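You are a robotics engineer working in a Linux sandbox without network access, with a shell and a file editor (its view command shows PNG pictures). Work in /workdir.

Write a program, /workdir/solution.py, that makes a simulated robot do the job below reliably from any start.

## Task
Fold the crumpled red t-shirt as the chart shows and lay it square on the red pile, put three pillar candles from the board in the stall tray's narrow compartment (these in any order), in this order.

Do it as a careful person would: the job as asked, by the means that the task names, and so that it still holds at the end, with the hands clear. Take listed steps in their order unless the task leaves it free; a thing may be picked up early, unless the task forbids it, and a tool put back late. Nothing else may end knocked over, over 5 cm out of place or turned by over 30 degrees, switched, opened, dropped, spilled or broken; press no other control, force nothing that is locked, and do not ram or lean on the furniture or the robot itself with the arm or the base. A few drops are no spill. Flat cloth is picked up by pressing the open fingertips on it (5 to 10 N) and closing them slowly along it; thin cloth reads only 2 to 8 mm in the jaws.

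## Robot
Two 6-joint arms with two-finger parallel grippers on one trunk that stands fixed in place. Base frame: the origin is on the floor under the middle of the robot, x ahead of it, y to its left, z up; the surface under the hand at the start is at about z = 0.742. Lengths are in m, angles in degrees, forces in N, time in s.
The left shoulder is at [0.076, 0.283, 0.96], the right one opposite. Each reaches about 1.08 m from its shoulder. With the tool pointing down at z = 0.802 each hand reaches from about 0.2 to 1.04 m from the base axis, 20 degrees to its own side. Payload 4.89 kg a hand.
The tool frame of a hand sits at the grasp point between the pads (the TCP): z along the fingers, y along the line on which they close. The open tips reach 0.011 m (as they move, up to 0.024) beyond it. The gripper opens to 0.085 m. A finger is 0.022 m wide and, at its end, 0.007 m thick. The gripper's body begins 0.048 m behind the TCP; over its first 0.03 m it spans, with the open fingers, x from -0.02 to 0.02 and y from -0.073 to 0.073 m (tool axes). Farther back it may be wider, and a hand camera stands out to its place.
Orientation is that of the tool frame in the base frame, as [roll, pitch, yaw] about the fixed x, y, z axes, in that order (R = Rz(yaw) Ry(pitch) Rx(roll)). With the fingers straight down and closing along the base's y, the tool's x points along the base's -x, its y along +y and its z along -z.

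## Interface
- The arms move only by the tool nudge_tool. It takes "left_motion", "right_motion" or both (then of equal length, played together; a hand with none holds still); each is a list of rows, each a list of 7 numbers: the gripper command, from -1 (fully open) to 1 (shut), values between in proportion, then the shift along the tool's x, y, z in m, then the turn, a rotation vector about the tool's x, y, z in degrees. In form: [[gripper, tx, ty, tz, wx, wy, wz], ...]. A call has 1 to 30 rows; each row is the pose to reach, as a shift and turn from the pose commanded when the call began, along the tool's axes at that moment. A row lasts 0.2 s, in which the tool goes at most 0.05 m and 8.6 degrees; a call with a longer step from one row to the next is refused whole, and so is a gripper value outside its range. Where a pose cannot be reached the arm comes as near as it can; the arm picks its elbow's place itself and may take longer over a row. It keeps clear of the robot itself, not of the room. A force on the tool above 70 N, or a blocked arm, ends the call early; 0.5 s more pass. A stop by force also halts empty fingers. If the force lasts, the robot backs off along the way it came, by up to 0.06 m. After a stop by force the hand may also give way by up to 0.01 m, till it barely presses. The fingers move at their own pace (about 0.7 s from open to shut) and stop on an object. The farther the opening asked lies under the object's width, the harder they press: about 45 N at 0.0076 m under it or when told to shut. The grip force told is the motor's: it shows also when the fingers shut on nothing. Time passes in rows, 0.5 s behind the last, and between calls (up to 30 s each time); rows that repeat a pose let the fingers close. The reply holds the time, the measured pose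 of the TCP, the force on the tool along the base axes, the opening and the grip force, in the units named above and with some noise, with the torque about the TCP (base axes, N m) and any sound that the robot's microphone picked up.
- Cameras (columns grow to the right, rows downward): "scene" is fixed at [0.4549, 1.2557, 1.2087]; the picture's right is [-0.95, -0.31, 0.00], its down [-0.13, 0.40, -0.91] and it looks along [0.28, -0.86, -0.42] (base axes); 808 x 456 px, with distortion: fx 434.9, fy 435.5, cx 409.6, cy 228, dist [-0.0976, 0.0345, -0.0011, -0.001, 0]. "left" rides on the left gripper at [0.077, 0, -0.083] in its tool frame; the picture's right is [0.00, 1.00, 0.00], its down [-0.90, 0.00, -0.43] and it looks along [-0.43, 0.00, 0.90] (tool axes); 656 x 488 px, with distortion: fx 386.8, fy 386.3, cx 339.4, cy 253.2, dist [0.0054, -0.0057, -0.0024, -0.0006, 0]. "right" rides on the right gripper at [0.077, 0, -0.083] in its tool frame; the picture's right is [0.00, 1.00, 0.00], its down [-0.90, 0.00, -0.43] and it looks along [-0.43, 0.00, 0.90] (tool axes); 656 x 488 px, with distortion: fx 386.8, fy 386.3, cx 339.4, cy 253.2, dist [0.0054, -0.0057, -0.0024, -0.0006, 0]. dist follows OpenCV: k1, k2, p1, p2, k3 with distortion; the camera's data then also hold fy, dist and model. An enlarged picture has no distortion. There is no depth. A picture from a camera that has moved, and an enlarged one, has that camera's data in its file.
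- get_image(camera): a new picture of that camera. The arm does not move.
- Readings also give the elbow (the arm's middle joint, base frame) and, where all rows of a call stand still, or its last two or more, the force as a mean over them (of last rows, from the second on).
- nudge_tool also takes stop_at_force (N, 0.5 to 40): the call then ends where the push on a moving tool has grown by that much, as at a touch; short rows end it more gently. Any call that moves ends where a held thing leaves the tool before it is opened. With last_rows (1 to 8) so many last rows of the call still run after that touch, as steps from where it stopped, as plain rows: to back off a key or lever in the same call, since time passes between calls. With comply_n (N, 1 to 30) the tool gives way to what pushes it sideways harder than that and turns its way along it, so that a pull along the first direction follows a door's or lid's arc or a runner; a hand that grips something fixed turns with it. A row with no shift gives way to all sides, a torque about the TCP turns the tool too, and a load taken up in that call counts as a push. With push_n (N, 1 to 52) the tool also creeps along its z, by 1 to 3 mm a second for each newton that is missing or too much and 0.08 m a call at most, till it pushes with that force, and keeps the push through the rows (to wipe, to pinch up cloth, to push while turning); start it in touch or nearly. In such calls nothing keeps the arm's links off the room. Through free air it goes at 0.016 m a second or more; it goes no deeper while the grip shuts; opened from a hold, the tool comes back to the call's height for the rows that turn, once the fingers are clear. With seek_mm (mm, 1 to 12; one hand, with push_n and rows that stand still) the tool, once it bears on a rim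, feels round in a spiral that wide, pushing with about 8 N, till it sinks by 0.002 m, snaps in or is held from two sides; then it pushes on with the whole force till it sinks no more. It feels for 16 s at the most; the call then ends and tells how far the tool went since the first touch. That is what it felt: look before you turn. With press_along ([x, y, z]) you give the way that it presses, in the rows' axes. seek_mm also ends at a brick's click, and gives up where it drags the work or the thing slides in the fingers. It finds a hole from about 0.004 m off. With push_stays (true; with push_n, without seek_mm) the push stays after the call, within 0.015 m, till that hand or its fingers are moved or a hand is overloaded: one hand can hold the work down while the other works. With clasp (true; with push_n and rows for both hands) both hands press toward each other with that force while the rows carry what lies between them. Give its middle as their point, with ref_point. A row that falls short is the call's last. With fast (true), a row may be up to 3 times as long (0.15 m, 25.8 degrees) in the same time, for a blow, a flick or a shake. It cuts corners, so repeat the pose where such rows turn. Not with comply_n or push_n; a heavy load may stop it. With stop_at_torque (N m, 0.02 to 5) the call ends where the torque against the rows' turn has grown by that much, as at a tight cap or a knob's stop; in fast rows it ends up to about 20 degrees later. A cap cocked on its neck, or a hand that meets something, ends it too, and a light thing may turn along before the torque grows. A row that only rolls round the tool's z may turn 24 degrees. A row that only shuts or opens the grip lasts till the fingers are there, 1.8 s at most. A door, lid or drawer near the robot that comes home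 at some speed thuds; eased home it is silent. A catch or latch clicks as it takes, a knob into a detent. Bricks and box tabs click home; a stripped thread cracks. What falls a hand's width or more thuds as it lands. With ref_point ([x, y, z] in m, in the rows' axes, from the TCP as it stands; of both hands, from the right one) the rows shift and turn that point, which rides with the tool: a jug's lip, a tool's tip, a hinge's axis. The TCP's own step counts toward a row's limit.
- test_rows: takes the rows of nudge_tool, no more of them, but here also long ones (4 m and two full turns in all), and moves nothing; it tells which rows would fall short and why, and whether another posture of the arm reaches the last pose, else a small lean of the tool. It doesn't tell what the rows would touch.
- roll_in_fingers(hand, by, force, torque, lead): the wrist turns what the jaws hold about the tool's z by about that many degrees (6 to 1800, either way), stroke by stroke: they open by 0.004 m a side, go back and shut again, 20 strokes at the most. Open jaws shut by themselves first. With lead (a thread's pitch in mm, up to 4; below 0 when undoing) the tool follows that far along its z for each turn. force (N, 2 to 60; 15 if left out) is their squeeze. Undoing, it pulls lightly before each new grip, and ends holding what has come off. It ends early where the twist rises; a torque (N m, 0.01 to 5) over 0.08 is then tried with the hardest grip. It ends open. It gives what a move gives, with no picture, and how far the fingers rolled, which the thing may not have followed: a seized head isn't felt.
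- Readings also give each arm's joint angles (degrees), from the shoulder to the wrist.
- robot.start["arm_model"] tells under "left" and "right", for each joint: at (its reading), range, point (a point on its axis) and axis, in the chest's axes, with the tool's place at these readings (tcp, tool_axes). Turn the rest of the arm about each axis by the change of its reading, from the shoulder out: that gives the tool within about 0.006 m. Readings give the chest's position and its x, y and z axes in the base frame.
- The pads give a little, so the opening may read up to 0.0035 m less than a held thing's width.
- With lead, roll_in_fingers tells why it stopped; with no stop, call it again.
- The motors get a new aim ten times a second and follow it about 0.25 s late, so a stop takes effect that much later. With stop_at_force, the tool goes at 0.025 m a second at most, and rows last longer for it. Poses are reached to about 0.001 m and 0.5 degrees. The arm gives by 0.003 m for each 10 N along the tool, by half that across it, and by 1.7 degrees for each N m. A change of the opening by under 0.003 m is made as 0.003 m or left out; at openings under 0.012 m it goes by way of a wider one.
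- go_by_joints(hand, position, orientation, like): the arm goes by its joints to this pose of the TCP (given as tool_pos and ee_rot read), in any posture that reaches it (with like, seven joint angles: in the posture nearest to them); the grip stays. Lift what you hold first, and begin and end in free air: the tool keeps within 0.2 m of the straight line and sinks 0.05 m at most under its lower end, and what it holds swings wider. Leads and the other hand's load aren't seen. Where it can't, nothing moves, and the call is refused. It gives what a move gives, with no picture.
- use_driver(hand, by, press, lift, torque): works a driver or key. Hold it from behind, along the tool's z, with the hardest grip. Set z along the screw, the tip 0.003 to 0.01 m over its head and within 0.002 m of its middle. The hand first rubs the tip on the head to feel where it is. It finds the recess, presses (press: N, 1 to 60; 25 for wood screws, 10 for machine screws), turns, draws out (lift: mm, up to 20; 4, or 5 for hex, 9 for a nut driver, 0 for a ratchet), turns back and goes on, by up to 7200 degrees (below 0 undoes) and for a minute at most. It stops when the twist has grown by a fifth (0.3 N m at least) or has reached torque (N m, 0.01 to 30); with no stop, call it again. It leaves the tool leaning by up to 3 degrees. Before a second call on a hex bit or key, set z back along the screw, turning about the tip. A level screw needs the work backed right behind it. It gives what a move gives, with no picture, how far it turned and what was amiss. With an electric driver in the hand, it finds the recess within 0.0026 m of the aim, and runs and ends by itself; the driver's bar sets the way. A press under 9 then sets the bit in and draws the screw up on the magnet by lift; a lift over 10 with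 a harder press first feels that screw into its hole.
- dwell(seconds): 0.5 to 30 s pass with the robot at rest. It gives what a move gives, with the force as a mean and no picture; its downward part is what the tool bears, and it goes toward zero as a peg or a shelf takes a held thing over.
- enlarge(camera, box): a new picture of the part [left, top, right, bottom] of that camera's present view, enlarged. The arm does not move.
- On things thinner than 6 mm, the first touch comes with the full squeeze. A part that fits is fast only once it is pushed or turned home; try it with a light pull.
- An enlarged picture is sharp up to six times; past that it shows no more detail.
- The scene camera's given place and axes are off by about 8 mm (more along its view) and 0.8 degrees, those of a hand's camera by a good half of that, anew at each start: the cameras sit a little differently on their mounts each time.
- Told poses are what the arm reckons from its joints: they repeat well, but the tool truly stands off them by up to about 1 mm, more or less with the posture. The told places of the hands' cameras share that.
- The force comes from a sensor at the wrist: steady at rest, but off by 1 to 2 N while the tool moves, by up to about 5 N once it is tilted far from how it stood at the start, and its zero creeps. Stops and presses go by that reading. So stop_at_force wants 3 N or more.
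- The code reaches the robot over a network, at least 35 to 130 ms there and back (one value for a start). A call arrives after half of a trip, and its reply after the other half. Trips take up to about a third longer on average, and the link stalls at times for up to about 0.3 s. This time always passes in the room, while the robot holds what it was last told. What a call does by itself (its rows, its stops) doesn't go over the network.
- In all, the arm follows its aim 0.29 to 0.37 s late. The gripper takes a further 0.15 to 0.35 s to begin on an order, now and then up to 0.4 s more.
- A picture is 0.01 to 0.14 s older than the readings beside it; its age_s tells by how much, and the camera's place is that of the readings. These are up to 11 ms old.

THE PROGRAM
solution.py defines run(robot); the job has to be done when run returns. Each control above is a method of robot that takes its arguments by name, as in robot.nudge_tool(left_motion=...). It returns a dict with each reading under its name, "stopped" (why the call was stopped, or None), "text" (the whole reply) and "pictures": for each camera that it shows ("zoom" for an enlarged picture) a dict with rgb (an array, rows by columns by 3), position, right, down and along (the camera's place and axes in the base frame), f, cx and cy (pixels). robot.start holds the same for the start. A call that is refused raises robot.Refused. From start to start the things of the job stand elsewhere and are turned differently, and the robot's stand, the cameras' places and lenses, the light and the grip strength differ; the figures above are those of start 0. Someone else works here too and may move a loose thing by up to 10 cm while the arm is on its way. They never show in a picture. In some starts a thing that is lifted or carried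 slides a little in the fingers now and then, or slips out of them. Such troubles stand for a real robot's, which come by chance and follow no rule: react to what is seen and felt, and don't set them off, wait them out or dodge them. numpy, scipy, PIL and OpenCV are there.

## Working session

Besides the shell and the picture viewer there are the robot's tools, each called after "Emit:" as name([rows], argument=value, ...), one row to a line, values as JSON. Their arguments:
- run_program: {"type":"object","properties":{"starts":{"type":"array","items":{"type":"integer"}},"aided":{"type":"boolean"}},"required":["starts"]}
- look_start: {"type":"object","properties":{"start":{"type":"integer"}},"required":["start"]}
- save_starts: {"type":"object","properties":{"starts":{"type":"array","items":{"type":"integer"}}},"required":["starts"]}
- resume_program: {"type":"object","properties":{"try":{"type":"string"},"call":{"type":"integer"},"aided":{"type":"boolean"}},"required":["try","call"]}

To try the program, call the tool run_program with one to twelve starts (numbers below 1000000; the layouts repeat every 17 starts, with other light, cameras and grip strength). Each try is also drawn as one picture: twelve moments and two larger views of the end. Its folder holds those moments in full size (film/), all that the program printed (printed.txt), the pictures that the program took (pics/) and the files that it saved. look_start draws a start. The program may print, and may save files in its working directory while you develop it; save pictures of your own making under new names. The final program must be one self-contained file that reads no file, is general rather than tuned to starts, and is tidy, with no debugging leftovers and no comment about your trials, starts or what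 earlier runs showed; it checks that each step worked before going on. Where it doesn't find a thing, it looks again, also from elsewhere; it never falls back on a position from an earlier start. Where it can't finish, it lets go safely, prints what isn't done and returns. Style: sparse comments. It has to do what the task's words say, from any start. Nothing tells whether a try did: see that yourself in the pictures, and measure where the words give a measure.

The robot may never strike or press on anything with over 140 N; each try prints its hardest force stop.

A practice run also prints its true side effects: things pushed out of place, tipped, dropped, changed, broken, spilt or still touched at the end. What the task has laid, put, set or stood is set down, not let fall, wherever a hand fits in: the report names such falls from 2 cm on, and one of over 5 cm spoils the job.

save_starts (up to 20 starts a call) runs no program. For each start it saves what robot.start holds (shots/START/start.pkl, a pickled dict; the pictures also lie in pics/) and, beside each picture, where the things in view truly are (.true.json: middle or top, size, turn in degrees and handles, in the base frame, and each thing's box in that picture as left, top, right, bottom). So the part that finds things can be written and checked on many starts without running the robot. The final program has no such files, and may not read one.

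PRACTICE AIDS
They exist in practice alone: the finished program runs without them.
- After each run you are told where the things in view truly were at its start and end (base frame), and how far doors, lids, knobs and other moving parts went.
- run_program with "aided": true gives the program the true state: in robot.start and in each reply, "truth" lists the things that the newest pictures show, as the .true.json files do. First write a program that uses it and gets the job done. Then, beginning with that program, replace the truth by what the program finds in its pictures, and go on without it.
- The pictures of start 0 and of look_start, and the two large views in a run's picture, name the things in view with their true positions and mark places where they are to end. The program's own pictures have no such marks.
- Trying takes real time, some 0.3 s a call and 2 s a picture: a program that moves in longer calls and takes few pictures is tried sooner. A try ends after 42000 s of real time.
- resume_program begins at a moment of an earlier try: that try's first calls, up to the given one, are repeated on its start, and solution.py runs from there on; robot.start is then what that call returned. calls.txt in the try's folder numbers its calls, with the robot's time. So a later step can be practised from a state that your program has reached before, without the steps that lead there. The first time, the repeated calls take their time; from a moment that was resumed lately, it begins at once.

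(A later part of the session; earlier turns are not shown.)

View /tmp/a.png

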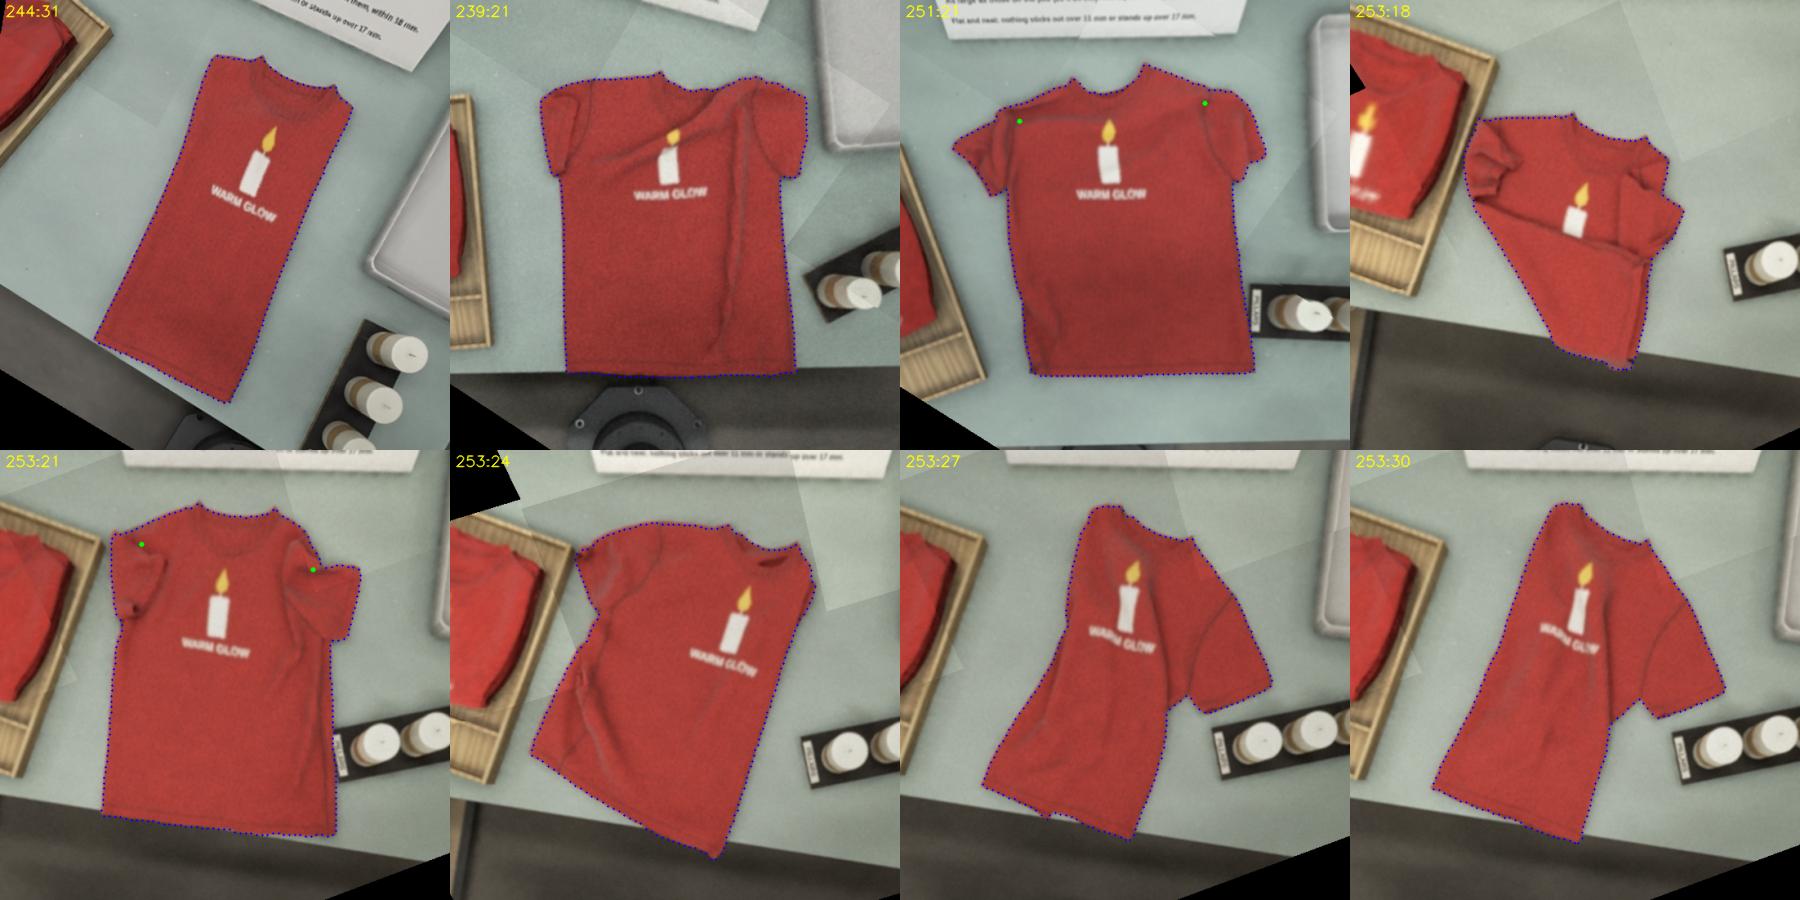

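```bash
cd /workdir && wc -l src/*.py && cat src/10_geometry.py src/20_views.py src/30_arms.py
```

```text
  174 src/10_geometry.py
  119 src/20_views.py
   79 src/30_arms.py
  206 src/40_scene.py
  179 src/45_shirt.py
  228 src/50_layout.py
  119 src/60_routes.py
  120 src/70_worker.py
  275 src/80_folding.py
  133 src/85_stacking.py
  145 src/90_candles.py
 1777 total
"""Fold the red t-shirt, lay it on the pile, then stand three candles in the stall tray.

The chart's folds are made with the shirt face up: sides, sleeves and hem are tucked
under, so the packet has collar and print on top without being turned over.
"""
import contextlib
import itertools
from collections import namedtuple

import cv2
import numpy as np
from scipy import ndimage, optimize
from scipy.spatial.transform import Rotation

LEFT, RIGHT = HANDS = ('left', 'right')
OTHER = {LEFT: RIGHT, RIGHT: LEFT}
SIDE = {LEFT: 1.0, RIGHT: -1.0}
ARM_BASE = {hand: np.array([0.06, 0.42 * SIDE[hand], 0.96]) for hand in HANDS}
UP = np.array([0.0, 0.0, 1.0])
TIP = 0.024  # shut fingertips beyond the TCP
FULL_OPEN = 0.085

Pose = namedtuple('Pose', 'tip R')


class Setback(Exception):
    """A step did not work."""


# ---------------------------------------------------------------- geometry

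def length(v):
    return np.linalg.norm(v, axis=-1)


def unit(v):
    v = np.asarray(v, float)
    return v / (length(v)[..., None] + 1e-12)


def dot(a, b):
    return (a * b).sum(-1)


def nearest(xy, spots):
    return length(np.asarray(xy)[..., None, :2] - np.reshape(spots, (-1, 2))).min(-1, initial=9.0)


def toward(degrees):
    return np.stack([np.cos(np.radians(degrees)), np.sin(np.radians(degrees))], -1)


def bearing(v):
    return np.degrees(np.arctan2(v[..., 1], v[..., 0]))


def wrap(degrees, period=360):
    return (degrees + period / 2) % period - period / 2


def at_height(xy, z):
    xy = np.asarray(xy, float)[..., :2]
    return np.concatenate([xy, np.zeros_like(xy[..., :1]) + np.asarray(z)[..., None]], -1)


def turned(rotvec):
    rotvec = np.asarray(rotvec, float)
    matrices = Rotation.from_rotvec(rotvec.reshape(-1, 3), degrees=True).as_matrix()
    return matrices.reshape(rotvec.shape + (3,))


def turn_between(R0, R1):
    return Rotation.from_matrix(R0.T @ R1).as_rotvec(degrees=True)


def tool(yaw, ahead=0.0, aside=0.0):
    """Fingers down, closing across `yaw`, their tips leaning ahead along it and to its left."""
    yaw, ahead, aside = np.broadcast_arrays(yaw, ahead, aside)
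    lean = turned(np.stack([aside, -ahead, 0 * yaw], -1))
    return turned(yaw[..., None] * UP) @ lean @ np.diag([-1.0, 1.0, -1.0])


class Place(namedtuple('Place', 'xy heading')):
    """A frame on the table; its own coordinates are (ahead, left)."""

    def point(self, ahead, left=0.0):
        return (self.xy + np.asarray(ahead)[..., None] * toward(self.heading)
                + np.asarray(left)[..., None] * toward(self.heading + 90))

    def local(self, xy):
        offset = np.asarray(xy)[..., :2] - self.xy
        return dot(offset, toward(self.heading)), dot(offset, toward(self.heading + 90))

    def shifted(self, ahead, left=0.0, turn=0.0):
        return Place(self.point(ahead, left), self.heading + turn)


def between(left, right):
    """The place that has these two spots at its sides, and how far they are from it."""
    return Place((left + right) / 2, wrap(bearing(left - right) - 90)), length(left - right) / 2


# ---------------------------------------------------------------- arm model

BALL_RADII = np.array([0.02, 0.045, 0.025, 0.025, 0.028, 0.046, 0.045, 0.049, 0.056, 0.066,
                       0.066, 0.054, 0.054, 0.054, 0.054, 0.109, 0.092, 0.064, 0.06, 0.085])
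PARK = {hand: Pose(np.array([0.37, 0.48 * SIDE[hand], 1.15]), tool(0)) for hand in HANDS}


def outward(hand, xy):
    return bearing(np.asarray(xy)[..., :2] - ARM_BASE[hand][:2])


def distance_from(hand, xy):
    return length(np.asarray(xy)[..., :2] - ARM_BASE[hand][:2])


def nearer_hand(xy):
    return min(HANDS, key=lambda hand: abs(distance_from(hand, xy) - 0.6))


def posture(hand, pose):
    """Azimuth, reach and height of the wrist, then its pitch, bend and roll."""
    x, y, z = np.moveaxis(pose.R, -1, 0)
    wrist = pose.tip - 0.266 * z - ARM_BASE[hand]
    offset = np.arcsin(0.134 / np.maximum(length(wrist[..., :2]), 0.134))
    azimuth = bearing(wrist) + SIDE[hand] * np.degrees(offset)
    out, across = at_height(toward(azimuth), 0), at_height(toward(azimuth + 90), 0)
    link = unit(np.cross(z, across))
    wrist = wrist - 0.1 * link
    angles = np.degrees([np.arctan2(link[..., 2], dot(link, out)),
                         np.arcsin(np.clip(dot(z, across), -1, 1)),
                         np.arctan2(dot(link, y), -dot(link, x))])
    return np.stack([azimuth, dot(wrist, out), wrist[..., 2], *angles], -1)


def pose_of(hand, q):
    out, across = at_height(toward(q[0]), 0), at_height(toward(q[0] + 90), 0)
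    (cp, sp), (cb, sb), (cr, sr) = toward(q[3:])
    link = cp * out + sp * UP
    z = cb * np.cross(across, link) + sb * across
    x = -cr * link - sr * np.cross(z, link)
    wrist = ARM_BASE[hand] + q[1] * out + q[2] * UP - 0.134 * SIDE[hand] * across
    return Pose(wrist + 0.1 * link + 0.266 * z, np.stack([x, np.cross(z, x), z], 1))


def arm_shape(hand, pose):
    """Balls that cover hand and forearm, and how far the arm is from its own limits."""
    azimuth, reach, height, pitch, bend, roll = np.moveaxis(posture(hand, pose), -1, 0)
    x, y, z = np.moveaxis(pose.R, -1, 0)
    base, tip = ARM_BASE[hand], pose.tip + 0 * z
    inward = at_height(toward(azimuth - 90 * SIDE[hand]), 0)
    span = np.hypot(reach, height)
    bent = np.clip(span, 0.05, 0.8169)
    rise = np.arctan2(height, reach) + np.arccos((0.027 + bent ** 2) / (0.85 * bent) - 1e-4)
    elbow = base + 0.425 * at_height(np.cos(rise)[..., None] * toward(azimuth), np.sin(rise))
    wrist = base + at_height(reach[..., None] * toward(azimuth), height)
    body = tip - 0.079 * z
    balls = np.stack([tip - 0.022 * z, body, body + 0.04 * y, body - 0.04 * y,
                      tip - 0.114 * z + 0.082 * x, tip - 0.144 * z, tip - 0.204 * z, tip - 0.28 * z,
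                      wrist + 0.134 * inward, wrist + 0.07 * inward, wrist - 0.02 * inward,
                      *[wrist + f * (elbow - wrist) for f in (0.2, 0.4, 0.6, 0.8)],
                      *[elbow + 0.138 * inward + f * (base - elbow) for f in (0, 0.17, 0.36, 0.58, 1)]], -2)
    off_stand = length(np.maximum(balls[..., :11, ::2] - (0.2, 0.8), 0)).min(-1) - 0.06
    margin = np.minimum.reduce([0.809 - span, span - 0.21, reach - 0.08, off_stand,
                                length(tip - 0.266 * z - base) - 0.3,
                                (165 - abs(roll)) / 500, (65 - abs(bend)) / 500,
                                (85 - abs(pitch - 40)) / 500])
    return balls, margin


def arms_gap(balls, others):
    apart = length(balls[..., :, None, :] - others[..., None, :, :])
    return (apart - BALL_RADII[:, None] - BALL_RADII).min((-1, -2))


# ---------------------------------------------------------------- pictures

class Grid:
    """Square cells about a place; rows run ahead and columns to the left."""

    def __init__(self, place, ahead, left, cell):
        self.place, self.cell = place.shifted(-ahead, -left), cell
        self.shape = round(2 * ahead / cell) + 1, round(2 * left / cell) + 1
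        self.xy = self.place.point(*np.indices(self.shape) * cell)

    def index(self, xy):
        return np.stack(self.place.local(xy)) / self.cell

    def sample(self, image, xy):
        index = self.index(xy)
        values = ndimage.map_coordinates(image, index.reshape(2, -1), float, 1, 'nearest')
        return values.reshape(index.shape[1:])

    def depth(self, mask):
        """Distance to the mask's outline, positive inside."""
        inside, outside = (ndimage.distance_transform_edt(m) for m in (mask, ~mask))
        return self.cell * np.where(mask, inside - 0.5, 0.5 - outside)

    def outline(self, mask):
        """Anticlockwise, seen from above."""
        contours = cv2.findContours(mask.astype(np.uint8), cv2.RETR_EXTERNAL, cv2.CHAIN_APPROX_NONE)[0]
        columns, rows = max(contours, key=len)[:, 0].T
        return self.xy[rows, columns]


Colours = namedtuple('Colours', 'shown light warm table wood red')


class View:
    """A hand camera's picture; `mount` corrects its place and `tint` makes the table grey."""

    def __init__(self, picture, mount=np.zeros(6), tint=np.ones(3)):
        self.rgb, self.tint = picture['rgb'], tint
        self.K = np.array([[picture['f'], 0, picture['cx']],
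                           [0, picture.get('fy', picture['f']), picture['cy']], [0, 0, 1]])
        self.dist = np.array(picture.get('dist', np.zeros(5)), float)
        axes = np.stack([picture['right'], picture['down'], picture['along']], 1)
        self.eye = picture['position'] + axes @ mount[:3]
        self.axes = axes @ turned(mount[3:])

    def project(self, points):
        x, y, z = np.moveaxis((points - self.eye) @ self.axes, -1, 0)
        x, y = x / np.maximum(z, 1e-3), y / np.maximum(z, 1e-3)
        r2 = x * x + y * y
        k1, k2, p1, p2, k3 = self.dist
        gain = 1 + r2 * (k1 + r2 * (k2 + r2 * k3))
        bent = np.stack([x * gain + 2 * p1 * x * y + p2 * (r2 + 2 * x * x),
                         y * gain + 2 * p2 * x * y + p1 * (r2 + 2 * y * y)], -1)
        return np.where(r2[..., None] < 2, bent * self.K.diagonal()[:2] + self.K[:2, 2], -1e3)

    def bearings(self, pixels):
        flat = cv2.undistortPoints(np.array(pixels, float).reshape(-1, 1, 2), self.K, self.dist)
        return unit(at_height(flat[:, 0], 1))

    def shows(self, points):
        """Inside the picture and clear of the open fingers."""
        u, v = np.moveaxis(self.project(points), -1, 0)
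        rows, columns = self.rgb.shape[:2]
        fingers = (v > 0.61 * rows) & (abs(u - self.K[0, 2]) > 0.17 * columns)
        return (u > 1) & (u < columns - 2) & (v > 1) & (v < 0.9 * rows) & ~fingers

    def colours(self, points):
        pixels = self.project(points).astype(np.float32)
        smooth = cv2.GaussianBlur(self.rgb.astype(np.float32), (0, 0), 0.6)
        r, g, b = np.moveaxis((cv2.remap(smooth, pixels, None, cv2.INTER_LINEAR) + 4) / self.tint, -1, 0)
        warm, blue, shown = np.log(r / g), np.log(b / g), self.shows(points)
        return Colours(shown, g, warm,
                       shown & (abs(warm) < 0.035) & (abs(blue) < 0.04) & (g > 65) & (g < 240),
                       shown & (warm > 0.08) & (blue < -0.1) & (warm < -2.2 * blue) & (g > 30),
                       shown & (warm > 0.4) & (warm > -2.2 * blue) & (r > 30))


def table_tint(pictures):
    """The commonest tint among the bright pixels."""
    pixels = np.concatenate([cv2.blur(p['rgb'], (5, 5))[::4, ::4].reshape(-1, 3) for p in pictures]) + 4.0
    bright = pixels[pixels[:, 1] > max(125, np.median(pixels[:, 1]))]
    tints = bright / bright[:, 1:2]
    tint = np.median(tints, 0)
    return np.median(tints[length(tints - tint) < 0.03], 0)


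def fit_mounts(shots):
    """Correct both cameras' mounts so that rays to matched features meet."""
    sift, seen = cv2.SIFT_create(contrastThreshold=0.015), []
    for hand, picture in shots:
        view = View(picture)
        keys, codes = sift.detectAndCompute(cv2.cvtColor(view.rgb, cv2.COLOR_RGB2GRAY), None)
        if len(keys) > 20:
            rays = view.bearings(np.array([key.pt for key in keys]) - 0.25)
            keep = view.shows(view.eye + rays @ view.axes.T)
            seen.append((HANDS.index(hand), view, rays[keep], codes[keep]))
    pairs = []
    for a, b in itertools.combinations(seen, 2):
        matches = [(m[0].queryIdx, m[0].trainIdx) for m in cv2.BFMatcher().knnMatch(a[3], b[3], k=2)
                   if len(m) == 2 and m[0].distance < 0.75 * m[1].distance]
        if len(matches) >= 6:
            pairs.append([(s[0], s[1], s[2][list(picks)]) for s, picks in zip((a, b), zip(*matches))])
    spread = np.array([0.004] * 3 + [0.4] * 3)

    def misses(x, scale):
        mounts, errors = x.reshape(2, 6) * spread, [x]
        for pair in pairs:
            a, b = (rays @ (view.axes @ turned(mounts[i, 3:])).T for i, view, rays in pair)
            base = unit(np.subtract(*(view.eye + view.axes @ mounts[i, :3] for i, view, _ in pair)))
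            miss = np.cross(a, b) @ base / np.hypot(length(np.cross(a, base)), length(np.cross(b, base)))
            errors.append(np.tanh(miss / scale))
        return np.concatenate(errors)

    x = np.zeros(12)
    for scale in (0.015, 0.005, 0.0015):
        x = optimize.least_squares(misses, x, args=(scale,), max_nfev=20).x
    return dict(zip(HANDS, x.reshape(2, 6) * spread))


# ---------------------------------------------------------------- moving

Step = namedtuple('Step', 'path opening speed rows', defaults=((), None, 0.2, 1))


def blend(a, b, share):
    return Pose(a.tip + share * (b.tip - a.tip), a.R @ turned(share * turn_between(a.R, b.R)))


def moved(poses, shift):
    return {hand: Pose(pose.tip + shift, pose.R) for hand, pose in poses.items()}


def levelled(poses, opening):
    """Raise leaning hands until the lowest corner of their fingers is at the height asked."""
    return {hand: Pose(tip + abs(R[2, :2]) @ (0.011, opening / 2 + 0.007) * UP, R) for hand, (tip, R) in poses.items()}


class Arms:
    def __init__(self, robot):
        self.robot, self.reading = robot, robot.start
        self.opening = {hand: self.width(hand) for hand in HANDS}

    def pose(self, hand):
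        R = Rotation.from_euler('xyz', self.reading[hand + '_ee_rot'], degrees=True).as_matrix()
        return Pose(self.reading[hand + '_tool_pos'] + TIP * R[:, 2], R)

    def poses(self, hands=HANDS):
        return {hand: self.pose(hand) for hand in hands}

    def width(self, hand):
        return self.reading[hand + '_gripper_width']

    def grips(self, hand):
        return self.width(hand) > self.opening[hand] + (0.003 if self.opening[hand] else 0.0008)

    def motion(self, rows):
        motion = {}
        for hand, now in self.poses(rows[0][0]).items():
            motion[hand + '_motion'] = [
                [float(np.clip(1 - 2 * opening[hand] / FULL_OPEN, -1, 1))]
                + (now.R.T @ (poses[hand].tip - TIP * poses[hand].R[:, 2] - now.tip) + TIP * UP).tolist()
                + turn_between(now.R, poses[hand].R).tolist() for poses, opening in rows]
        return motion

    def move(self, hands, *steps, **options):
        """Play the steps; tell whether a touch that was asked for ended them."""
        rows, poses, opening = [], self.poses(hands), self.opening
        for step in steps:
            if step.opening is not None:
                opening = {**opening, **dict.fromkeys(hands, step.opening)}
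            path = [poses] + [{**poses, **stop} for stop in step.path or [{}]]
            times = np.cumsum([0] + [
                1e-6 + max(max(length(b[h].tip - a[h].tip) / step.speed,
                               length(turn_between(a[h].R, b[h].R)) / (190 * step.speed)) for h in hands)
                for a, b in zip(path, path[1:])])
            count = max(step.rows, int(np.ceil(times[-1] / 0.2)))
            for at in np.interp(np.linspace(0, times[-1], count + 1)[1:], times, range(len(path))):
                i = min(int(at), len(path) - 2)
                rows.append(({h: blend(path[i][h], path[i + 1][h], at - i) for h in hands}, opening))
            poses = path[-1]
        for i in range(0, len(rows), 30):
            self.reading = self.robot.nudge_tool(**self.motion(rows[i:i + 30]), **options)
            self.opening = rows[i:i + 30][-1][1]
            stopped = self.reading['stopped']
            if stopped and 'stop_at_force' in options:
                return True
            if stopped:
                raise Setback(stopped)
        if 'push_n' not in options and self.short_of(poses):
            self.reading = self.robot.dwell(seconds=0.6)
            if self.short_of(poses):
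                raise Setback('a pose was not reached')
        return False

    def short_of(self, poses):
        return any(length(self.pose(hand).tip - pose.tip) > 0.012 for hand, pose in poses.items())
```

```bash
cd /workdir && cat src/70_worker.py src/80_folding.py
```

```text
# ---------------------------------------------------------------- looking and reaching

CAMERA = np.array([0.077, 0, -0.083 - TIP])
TABLE_GUESS = 0.742


def sighting(target, distance, R, off_axis):
    """The pose that shows the target so many degrees off the fingers' direction."""
    cos, sin = toward(off_axis)
    return Pose(target - R @ (CAMERA + distance * np.array([-sin, 0, cos])), R)


class Worker:
    def __init__(self, robot):
        self.robot, self.arms = robot, Arms(robot)
        self.bench, self.mounts, self.tints, self.holding = None, {}, {}, set()

    def alone(self, poses):
        """These poses, with an idle hand out of the way."""
        return {**{hand: PARK[hand] for hand in HANDS if hand not in self.holding}, **poses}

    def route(self, *choices, twists=(0, -15, 15, -30, 30), stiffness=(0, 0)):
        """Each choice is a list of stations, or a penalty and such a list."""
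        choices = [choice if isinstance(choice, tuple) else (0, choice) for choice in choices]
        return best_route(self.bench, choices, twists, self.arms.poses(self.holding), stiffness)

    def travel(self, goal, opening=None, tether=np.inf):
        path = free_way(self.bench, self.arms.poses(), goal, tether)
        self.arms.move(list(goal), Step(path, opening, 0.22))

    def follow(self, *legs, speed=0.2):
        self.arms.move(list(legs[0][0]), *(Step(leg, speed=speed) for leg in legs))

    def grasp(self, down, opening, width):
        hand, = down[-1]
        self.holding.add(hand)
        self.follow(down, speed=0.1)
        self.arms.move([hand], Step(opening=opening))
        if not -0.004 < self.arms.width(hand) - width < 0.0023:
            raise Setback('the fingers missed their hold')

    def release(self, opening, *legs):
        hands, self.holding = list(self.holding), set()
        self.arms.move(hands, Step(opening=opening), *(Step(leg, speed=0.08) for leg in legs[:-1]), Step(legs[-1]))

    def picture(self, hand):
        return self.robot.get_image(camera=hand)['pictures'][hand]

    def look(self, hand):
        return View(self.picture(hand), self.mounts[hand], self.tints[hand])

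    def overlook(self, xy, distance, offsets, hand=None):
        """Views from above of points ahead and left of a spot, as seen from the arm's base."""
        hand = hand or nearer_hand(xy)
        place, views = Place(xy, outward(hand, xy)), []
        for offset in offsets:
            target = at_height(place.point(*offset), self.bench.z)
            goals = [self.alone({hand: sighting(target, distance, tool(place.heading, lean), 14)})
                     for lean in sorted(range(-44, 45, 3), key=lambda lean: abs(lean + 14))]
            slacks = slack(self.bench, [{**self.arms.poses(), **goal} for goal in goals])
            self.travel(goals[np.minimum(slacks, 0.005).argmax()], FULL_OPEN)
            views.append(self.look(hand))
        return views

    def survey(self):
        middle = np.mean([pose.tip[1] for pose in self.arms.poses().values()]) + 0.1
        lanes = {LEFT: 0.24 + 0.7 * middle, RIGHT: -0.22 + 0.5 * middle}
        shots = []
        for x, z, yaw, ahead, aside in [(0.42, 1.22, 0, -20, 0), (0.6, 1.25, 0, 5, 0),
                                        (0.66, 1.18, -75, 5, 15), (0.66, 1.18, 75, -5, -15)]:
            self.travel({h: Pose(np.array([x, lanes[h], z]), tool(yaw * SIDE[h], ahead, aside * SIDE[h]))
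                         for h in HANDS}, FULL_OPEN)
            shots += [(hand, self.picture(hand)) for hand in HANDS]
        self.mounts = fit_mounts(shots)
        self.tints = {hand: table_tint([p for h, p in shots if h == hand]) for hand in HANDS}
        views = [View(picture, self.mounts[hand], self.tints[hand]) for hand, picture in shots]
        self.bench = Bench(views, self.touch_table(ROOM.depth(bare_table(views, TABLE_GUESS))))
        self.see_candles(self.bench.board)

    def touch_table(self, room):
        merits = {h: np.minimum(room, 0.15) - 0.3 * abs(distance_from(h, ROOM.xy) - 0.65) for h in HANDS}
        hand = max(HANDS, key=lambda h: merits[h].max())
        xy = ROOM.xy.reshape(-1, 2)[merits[hand].argmax()]
        above = {hand: Pose(at_height(xy, TABLE_GUESS + 0.25), tool(outward(hand, xy)))}
        self.travel(self.alone(above), 0.015)
        self.follow([moved(above, -0.225 * UP)])
        if not self.arms.move([hand], Step([moved(above, -0.28 * UP)], speed=0.02), stop_at_force=5):
            raise Setback('the table was not felt')
        self.arms.move([hand], Step(rows=4), push_n=3)
        z = self.arms.pose(hand).tip[2]
        self.follow([above])
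        return z

    def see_candles(self, xy, view=None, around=0.22):
        """Renew what is known of the standing candles near a spot."""
        view = view or self.overlook(xy, 0.5, [(0, 0)])[0]
        grid, top = Grid(Place(xy, 0), around, around, 0.002), self.bench.z + BOARD_TOP + CANDLE_HEIGHT
        in_sight = grid.depth(view.shows(at_height(grid.xy, top)) & (length(grid.xy - xy) < around))
        seen = find_candles(view, grid, top, 0.9 if around > 0.1 else 0.82)
        unseen = [candle for candle in self.bench.candles if grid.sample(in_sight, candle) < 0.03]
        self.bench.update(candles=distinct(seen + unseen))
        return seen

    def see_stall(self, beside=None):
        """Find the tray again. With no shirt beside it, the shirt covers the pile."""
        bench, (tray, pile) = self.bench, self.bench.stall
        grid = Grid(tray, 0.33, 0.29, 0.002)
        allowed = (bench.inside(grid.xy) > 0.005) | (bench.off_tray(grid.xy) < 0.005)
        if beside:
            allowed &= outside(beside, grid.xy) > 0.008
        for offset in [(0, 0), (-0.1, 0), (0.1, 0.06), (0.1, -0.06)]:
            views = self.overlook(tray.xy, 0.56, [offset])
            stall = find_stall(views, grid, bench.z, allowed)
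            if stall:
                covered = pile._replace(place=carried_along(pile.place, tray, stall.tray))
                bench.update(stall=stall if beside else Stall(stall.tray, covered))
                return views[0]
        raise Setback('the stall tray was not found')


# ---------------------------------------------------------------- folding

FIRM_PINCH = 0.0022
SLANT = 32  # of a held corner against the way that it is trailed
# The way of the hands that tuck a side: outward from its fold line, and height.
TUCK = [(-0.17, 0.18), (-0.17, 0.145), (-0.08, 0.065), (-0.04, 0.035), (0.005, 0.012)]
HIGH_LIFTS = [(0, [(-0.2, 0.41), (-0.37, 0.37)]), (20, [(-0.2, 0.41), (-0.3, 0.33)]), (60, [])]  # with penalties
# The way of the hands that hold the shoulders: ahead, height and lean.
LAY_OUT = [(-0.3, 0.55, 0), (-0.452, 0.46, 0), (-0.183, 0.18, 20), (-0.063, 0.075, 25), (-0.093, 0.014, 25),
           (0, 0.012, 25), (0, 0.04, 25), (-0.03, 0.14, 20)]


class Folder(Worker):
    def __init__(self, robot):
        super().__init__(robot)
        self.slants, self.poor_ends, self.hangs_short = itertools.cycle([-SLANT, SLANT]), [], False
        self.lays, self.crease_limit = 0, 0.05

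    def pair(self, place, ahead, half_span, height, lean=0.0, pinch=False):
        """A station of both hands side by side, closing along the place's heading."""
        tips = {h: at_height(place.point(ahead, SIDE[h] * half_span), self.bench.z + height) for h in HANDS}
        return Station(tips, place.heading + 90, lean * toward(place.heading), pinch)

    def pinch(self, above, down, opening, feel=False):
        """Flat cloth is pinched firmly and slowly, to gather all its layers; a heap is felt for and nipped."""
        arms, hands, push = self.arms, list(above[-1]), 6 if feel else 9.5
        self.travel(self.alone(above[-1]), opening)
        self.holding.update(hands)
        for _ in range(3):
            spots = {hand: down[-1][hand] for hand in hands}
            if feel:
                arms.move(hands, Step([moved(spots, -0.015 * UP)], speed=0.025), stop_at_force=4)
            else:
                self.follow([moved(levelled(spots, opening), 0.003 * UP)])
            arms.move(hands, Step(rows=3), push_n=push)
            if any(arms.pose(hand).tip[2] > spots[hand].tip[2] + 0.012 for hand in hands):
                raise Setback('the fingers came down on something else')
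            closing = [] if feel else [Step(opening=gap) for gap in np.arange(opening - 0.004, 0.013, -0.004)]
            with contextlib.suppress(Setback):
                arms.move(hands, *closing, Step(opening=0, rows=2), push_n=push)
                hands = [hand for hand in hands if arms.width(hand) < FIRM_PINCH]
            if not hands:
                return
            opening += 0.008
            arms.move(hands, Step(opening=0.015), Step([moved(arms.poses(hands), 0.03 * UP)]), Step(opening=opening))
        raise Setback('the cloth would not be pinched')

    def check_hold(self):
        if not all(map(self.arms.grips, self.holding)):
            raise Setback('the cloth is not in the fingers')

    def span(self):
        return length(self.arms.pose(LEFT).tip - self.arms.pose(RIGHT).tip)

    def see_cloth(self, close=False):
        for _ in range(3):
            offsets = [(-0.03, 0)] if close else [(-0.14, 0), (0.12, 0)]
            cloth = Cloth(self.overlook(self.bench.shirt, 0.42 if close else 0.6, offsets), self.bench)
            shift, self.bench.shirt = length(cloth.middle - self.bench.shirt), cloth.middle
            if shift < 0.08:
                break
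        return cloth

    def find_shirt(self):
        bench = self.bench
        for spot in (bench.shirt, plan_relay(bench, bench.top.place.xy), bench.heap, bench.board, bench.stall.tray.xy):
            bench.shirt = spot
            with contextlib.suppress(Setback):
                return self.see_cloth(close=length(spot - bench.heap) < 0.1)
        bench.shirt = bench.stall.pile.place.xy
        raise Setback('the shirt was not found')

    def corner(self, cloth, costs):
        """A hand, a sharp corner heading into the cloth, and ways to pinch it; by a rim, closing along it."""
        bench = self.bench
        inward, blunt = cloth.corners()
        spots = cloth.outline + 0.013 * inward
        unfit = excess(0.015 - np.minimum(bench.inside(spots), bench.off_tray(spots))[:, None], 0.005)
        costs = {h: costs[h] + 50 * blunt + unfit + reach_cost(h, spots[:, None], outward(h, spots[:, None]))
                 for h in costs}
        hand = min(costs, key=lambda h: costs[h].min())
        spot, way_in = spots[costs[hand].argmin()], inward[costs[hand].argmin()]
        corner, off_rim, ways = Place(spot, bearing(way_in)), bench.clear(spot), []
        if abs(off_rim) < 0.05:
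            around = toward(np.arange(0, 360, 30))
            way_in = np.sign(off_rim) * unit(bench.clear(spot + 0.015 * around) @ around)
        for twist in range(-60, 91, 30):
            xy = spot + max(0.022 + 0.024 * abs(toward(twist)[1]) - abs(off_rim), 0) * way_in
            ways.append((abs(twist) / 10, [Station({hand: at_height(xy, bench.z + z)}, bearing(way_in) + twist,
                                                   pinch=True) for z in (0.06, 0.012)]))
        return hand, corner, ways

    def trail(self, holder, corner, ways, place, slant):
        """Let the shirt hang from one corner, then drag its lowest part straight on the table."""
        def onward(yaw):
            return [Station({holder: at_height(xy, self.bench.z + z)}, yaw) for xy, z in points]

        points = [(plan_lift(self.bench, holder, corner.xy), TRAIL[0][1])]
        points += [(place.point(ahead), z) for ahead, z in TRAIL]
        turn = wrap(place.heading + slant - corner.heading)
        above, down, *lift, lower, drag = self.route(*(
            (penalty + abs(wrap(more)) / 10,
             way + [Station({holder: way[0].tips[holder] + 0.2 * UP}, way[0].yaw)] + onward(way[0].yaw + turn + more))
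            for penalty, way in ways for more in (0, -40, 40, -80, 80, -360 * np.sign(turn))), twists=[0])
        self.pinch(above, down, 0.04, feel=True)
        self.follow(*lift)
        self.check_hold()
        self.bench.shirt = place.xy
        self.follow(lower, drag, speed=0.12)
        self.check_hold()

    def sweep(self, holder, place, way):
        """Lift the hanging shirt clear and trail it along this way."""
        points = [(plan_lift(self.bench, holder, self.arms.pose(holder).tip[:2]), TRAIL[0][1])]
        points += [(place.point(ahead), z) for ahead, z in TRAIL[:2] + way]
        first, *legs = self.route([Station({holder: at_height(xy, self.bench.z + z)}, 0) for xy, z in points],
                                  twists=range(-60, 91, 30))
        self.travel(self.alone(first[-1]))
        self.bench.shirt = place.xy
        self.follow(*legs)

    def lay_aside(self, holder):
        self.sweep(holder, plan_trail(self.bench, holder)[1], LAY_ASIDE)
        self.poor_ends = [self.arms.pose(holder).tip[:2]] if self.hangs_short else []

    def way_to_far_end(self, hand, place):
        end = place.xy
        for _ in range(3):
            cloth = Cloth(self.overlook(end, 0.42, [(-0.03, 0)], hand), self.bench)
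            distances = length(cloth.outline - place.point(0.5))
            aim, end = end, cloth.outline[distances.argmax()]
            if length(end - aim) < 0.1:
                break
        return self.route(*self.corner(cloth, {hand: -400 * distances})[2], twists=[0])

    def take_far_end(self, hand, place):
        self.hangs_short = True
        try:
            legs = self.way_to_far_end(hand, place)
        except Setback:
            self.sweep(OTHER[hand], place, LOW_TRAIL)
            legs = self.way_to_far_end(hand, place)
        self.hangs_short = False
        self.pinch(*legs, 0.04, feel=True)

    def draw(self, holder, place):
        """Stretch the shirt between the hands and draw what hangs from them onto the table."""
        def station(span, loose, ahead, height, back, higher):
            sleeve = at_height(place.point(ahead, -side * SLEEVE_GRIP), self.bench.z + height)
            to_hem = unit(at_height(place.point(back, side * (SLEEVE_TIP[1] + BODY)) - place.xy, higher))
            tips = {OTHER[holder]: sleeve, holder: sleeve + (span - loose) * to_hem}
            for tip in tips.values():
                tip[:2] += max(-OVERHANG - self.bench.inside(tip), 0) * toward(place.heading)
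                under = Place(tip[:2], place.heading).point(*patch(-0.025, 0.06, 0.025, 0.01))
                tip[2] = max(tip[2], self.bench.z + self.bench.highest(under) + 0.015)
            return Station(tips, place.heading, 30 * toward(place.heading + 40 * side))

        side = SIDE[holder]
        bar, stretch, *_ = self.route([station(self.span(), 0, *DRAW[0][1:])]
                                      + [station(DIAGONAL + 0.03, *step) for step in DRAW])
        self.travel(bar[-1], tether=self.span() + 0.005)
        self.arms.move(HANDS, Step(stretch, speed=0.025), stop_at_force=4)
        self.check_hold()
        self.bench.shirt = place.point(-0.17)
        *legs, up = self.route([station(self.span(), *step) for step in DRAW])
        self.poor_ends = [up[-1][holder].tip[:2]] if self.span() < DIAGONAL - 0.026 else []
        self.follow(*legs)
        self.release(0.05, up)
        return place

    def unfurl(self, cloth, face_down=None):
        """Take the shirt by two opposite ends; a hand that reaches across turns it over."""
        slants = dict.fromkeys(HANDS, next(self.slants))
        barred = dict.fromkeys(HANDS, 30 * (nearest(cloth.outline, self.poor_ends) < 0.07))
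        if face_down:
            slants = {h: SLANT * SIDE[h] for h in HANDS}
            barred = {h: 1000 * length(cloth.outline - face_down.point(HEM, -SIDE[h] * BODY)) for h in HANDS}
        trails = {h: plan_trail(self.bench, h, slants[h]) for h in HANDS}
        holder, corner, ways = self.corner(cloth, {h: barred[h] + 2 * cost - 15 * place.local(cloth.middle)[0]
                                                   for h, (cost, place) in trails.items()})
        self.trail(holder, corner, ways, trails[holder][1], slants[holder])
        self.take_far_end(OTHER[holder], trails[holder][1])
        return self.draw(holder, plan_draw(self.bench, holder))

    def lay_out(self, collar, goal):
        """Lift the shirt by its shoulders and lay it down from the hem on; tell whether the arms could."""
        if collar.grips is None:
            return False
        (start, half), (end, taut) = between(*collar.grips), between(*goal.point(*collar.spots.T))
        midway = Place((start.point(-0.08) + end.point(LAY_OUT[0][0])) / 2, (start.heading + end.heading) / 2)
        stations = [self.pair(start, 0, half, 0.07), self.pair(start, 0, half, 0, pinch=True),
                    self.pair(start, -0.08, taut, 0.42), self.pair(midway, 0, taut, 0.52)]
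        stations += [self.pair(end, ahead, taut, height, lean) for ahead, height, lean in LAY_OUT]
        try:
            above, down, *legs, clear, up = self.route(stations, twists=range(-75, 91, 15))
        except Setback:
            return False
        self.pinch(above, down, 0.03)
        self.follow(*legs[:3])
        self.check_hold()
        self.bench.shirt = goal.point(HEM / 2)
        self.follow(legs[3])
        self.follow(*legs[4:])
        self.release(0.03, clear, up)
        return True

    def smooth(self, cloth, shirt):
        """Slanting light deepens creases, so the limit gives a little with each refusal."""
        smooth = cloth.creases(Box(shirt.shifted(-0.27), 0.19, 0.07), [2, 7], 0.95) < self.crease_limit
        self.crease_limit += 0.004 * (not smooth)
        return smooth

    def spread(self, goal):
        """Bring the shirt to lie flat and face up; tell where, and which sides are untidy."""
        expected, cloth = None, self.find_shirt()
        for _ in range(14):
            collar = cloth.collar(expected)
            shirt, untidy = cloth.fit(collar.place if collar else goal) if expected is goal else (None, [])
            face_down = shirt if shirt and not cloth.print_place(shirt) else None
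            if shirt and not face_down and self.smooth(cloth, shirt):
                return shirt, untidy
            self.lays += 1
            if collar and not face_down and self.lays < 3 and self.lay_out(collar, goal):
                expected = goal
            else:
                self.lays = 0
                expected = self.unfurl(cloth, face_down)
            cloth = self.see_cloth()
        raise Setback('the shirt would not lie flat')

    def tuck(self, shirt, plan, high):
        """Lift the shirt along a fold line and lay it down again over its hanging side and sleeve.

        A high lift also lets the other side drop open, and may take the shirt to a better place.
        """
        def station(hands, place, out, height, stretch=0.008, pinch=False):
            spots = place.point(grips + (stretch, -stretch), side * (FOLD_LINE + out))
            return Station(dict(zip(hands, at_height(spots, self.bench.z + height))), place.heading, pinch=pinch)

        grips, side, after = np.array(TUCK_GRIPS), plan.side, after_tuck(plan.flat, plan.side, plan.drags)
        grips[1] += np.clip(0.012 - self.bench.inside(shirt.point(grips[1], side * FOLD_LINE)), 0, 0.07)
        above, down, lift, *lay, clear, up = self.route(*((penalty, [
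            station(hands, shirt, 0, 0.07, 0), station(hands, shirt, 0, 0, 0, True),
            *(station(hands, plan.flat, *spot) for spot in swing_out + TUCK),
            *(station(hands, after, *spot) for spot in ((-0.015, 0.006), (0.01, 0.014), (0, 0.14)))])
            for hands in (HANDS, HANDS[::-1]) for penalty, swing_out in (HIGH_LIFTS if high else [(0, [])])))
        self.pinch(above, down, 0.032)
        self.follow(lift)
        self.check_hold()
        self.bench.shirt = after.point(HEM / 2)
        self.follow(*lay)
        self.release(0.014, clear, up)
        return after

    def fold_sides(self):
        (shirt, untidy), tucked = self.spread(plan_layout(self.bench).flat), []
        for _ in range(7):
            if untidy:
                plan, tucked = plan_layout(self.bench, shirt, [(-untidy[0], untidy[0])], lifted=True), []
            else:
                plan = plan_layout(self.bench, shirt, itertools.permutations({1, -1} - set(tucked)))
            expected = self.tuck(shirt, plan, bool(untidy))
            tucked.append(plan.side)
            cloth, caught = self.see_cloth(), untidy[1:]
            shirt, untidy = cloth.fit(expected, tucked)
            if not shirt or not cloth.print_place(shirt):
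                break
            untidy = untidy or caught
            if len(tucked) == 2 and not untidy:
                if self.smooth(cloth, shirt):
                    return shirt
                break
        raise Setback('the sides did not fold neatly')
```

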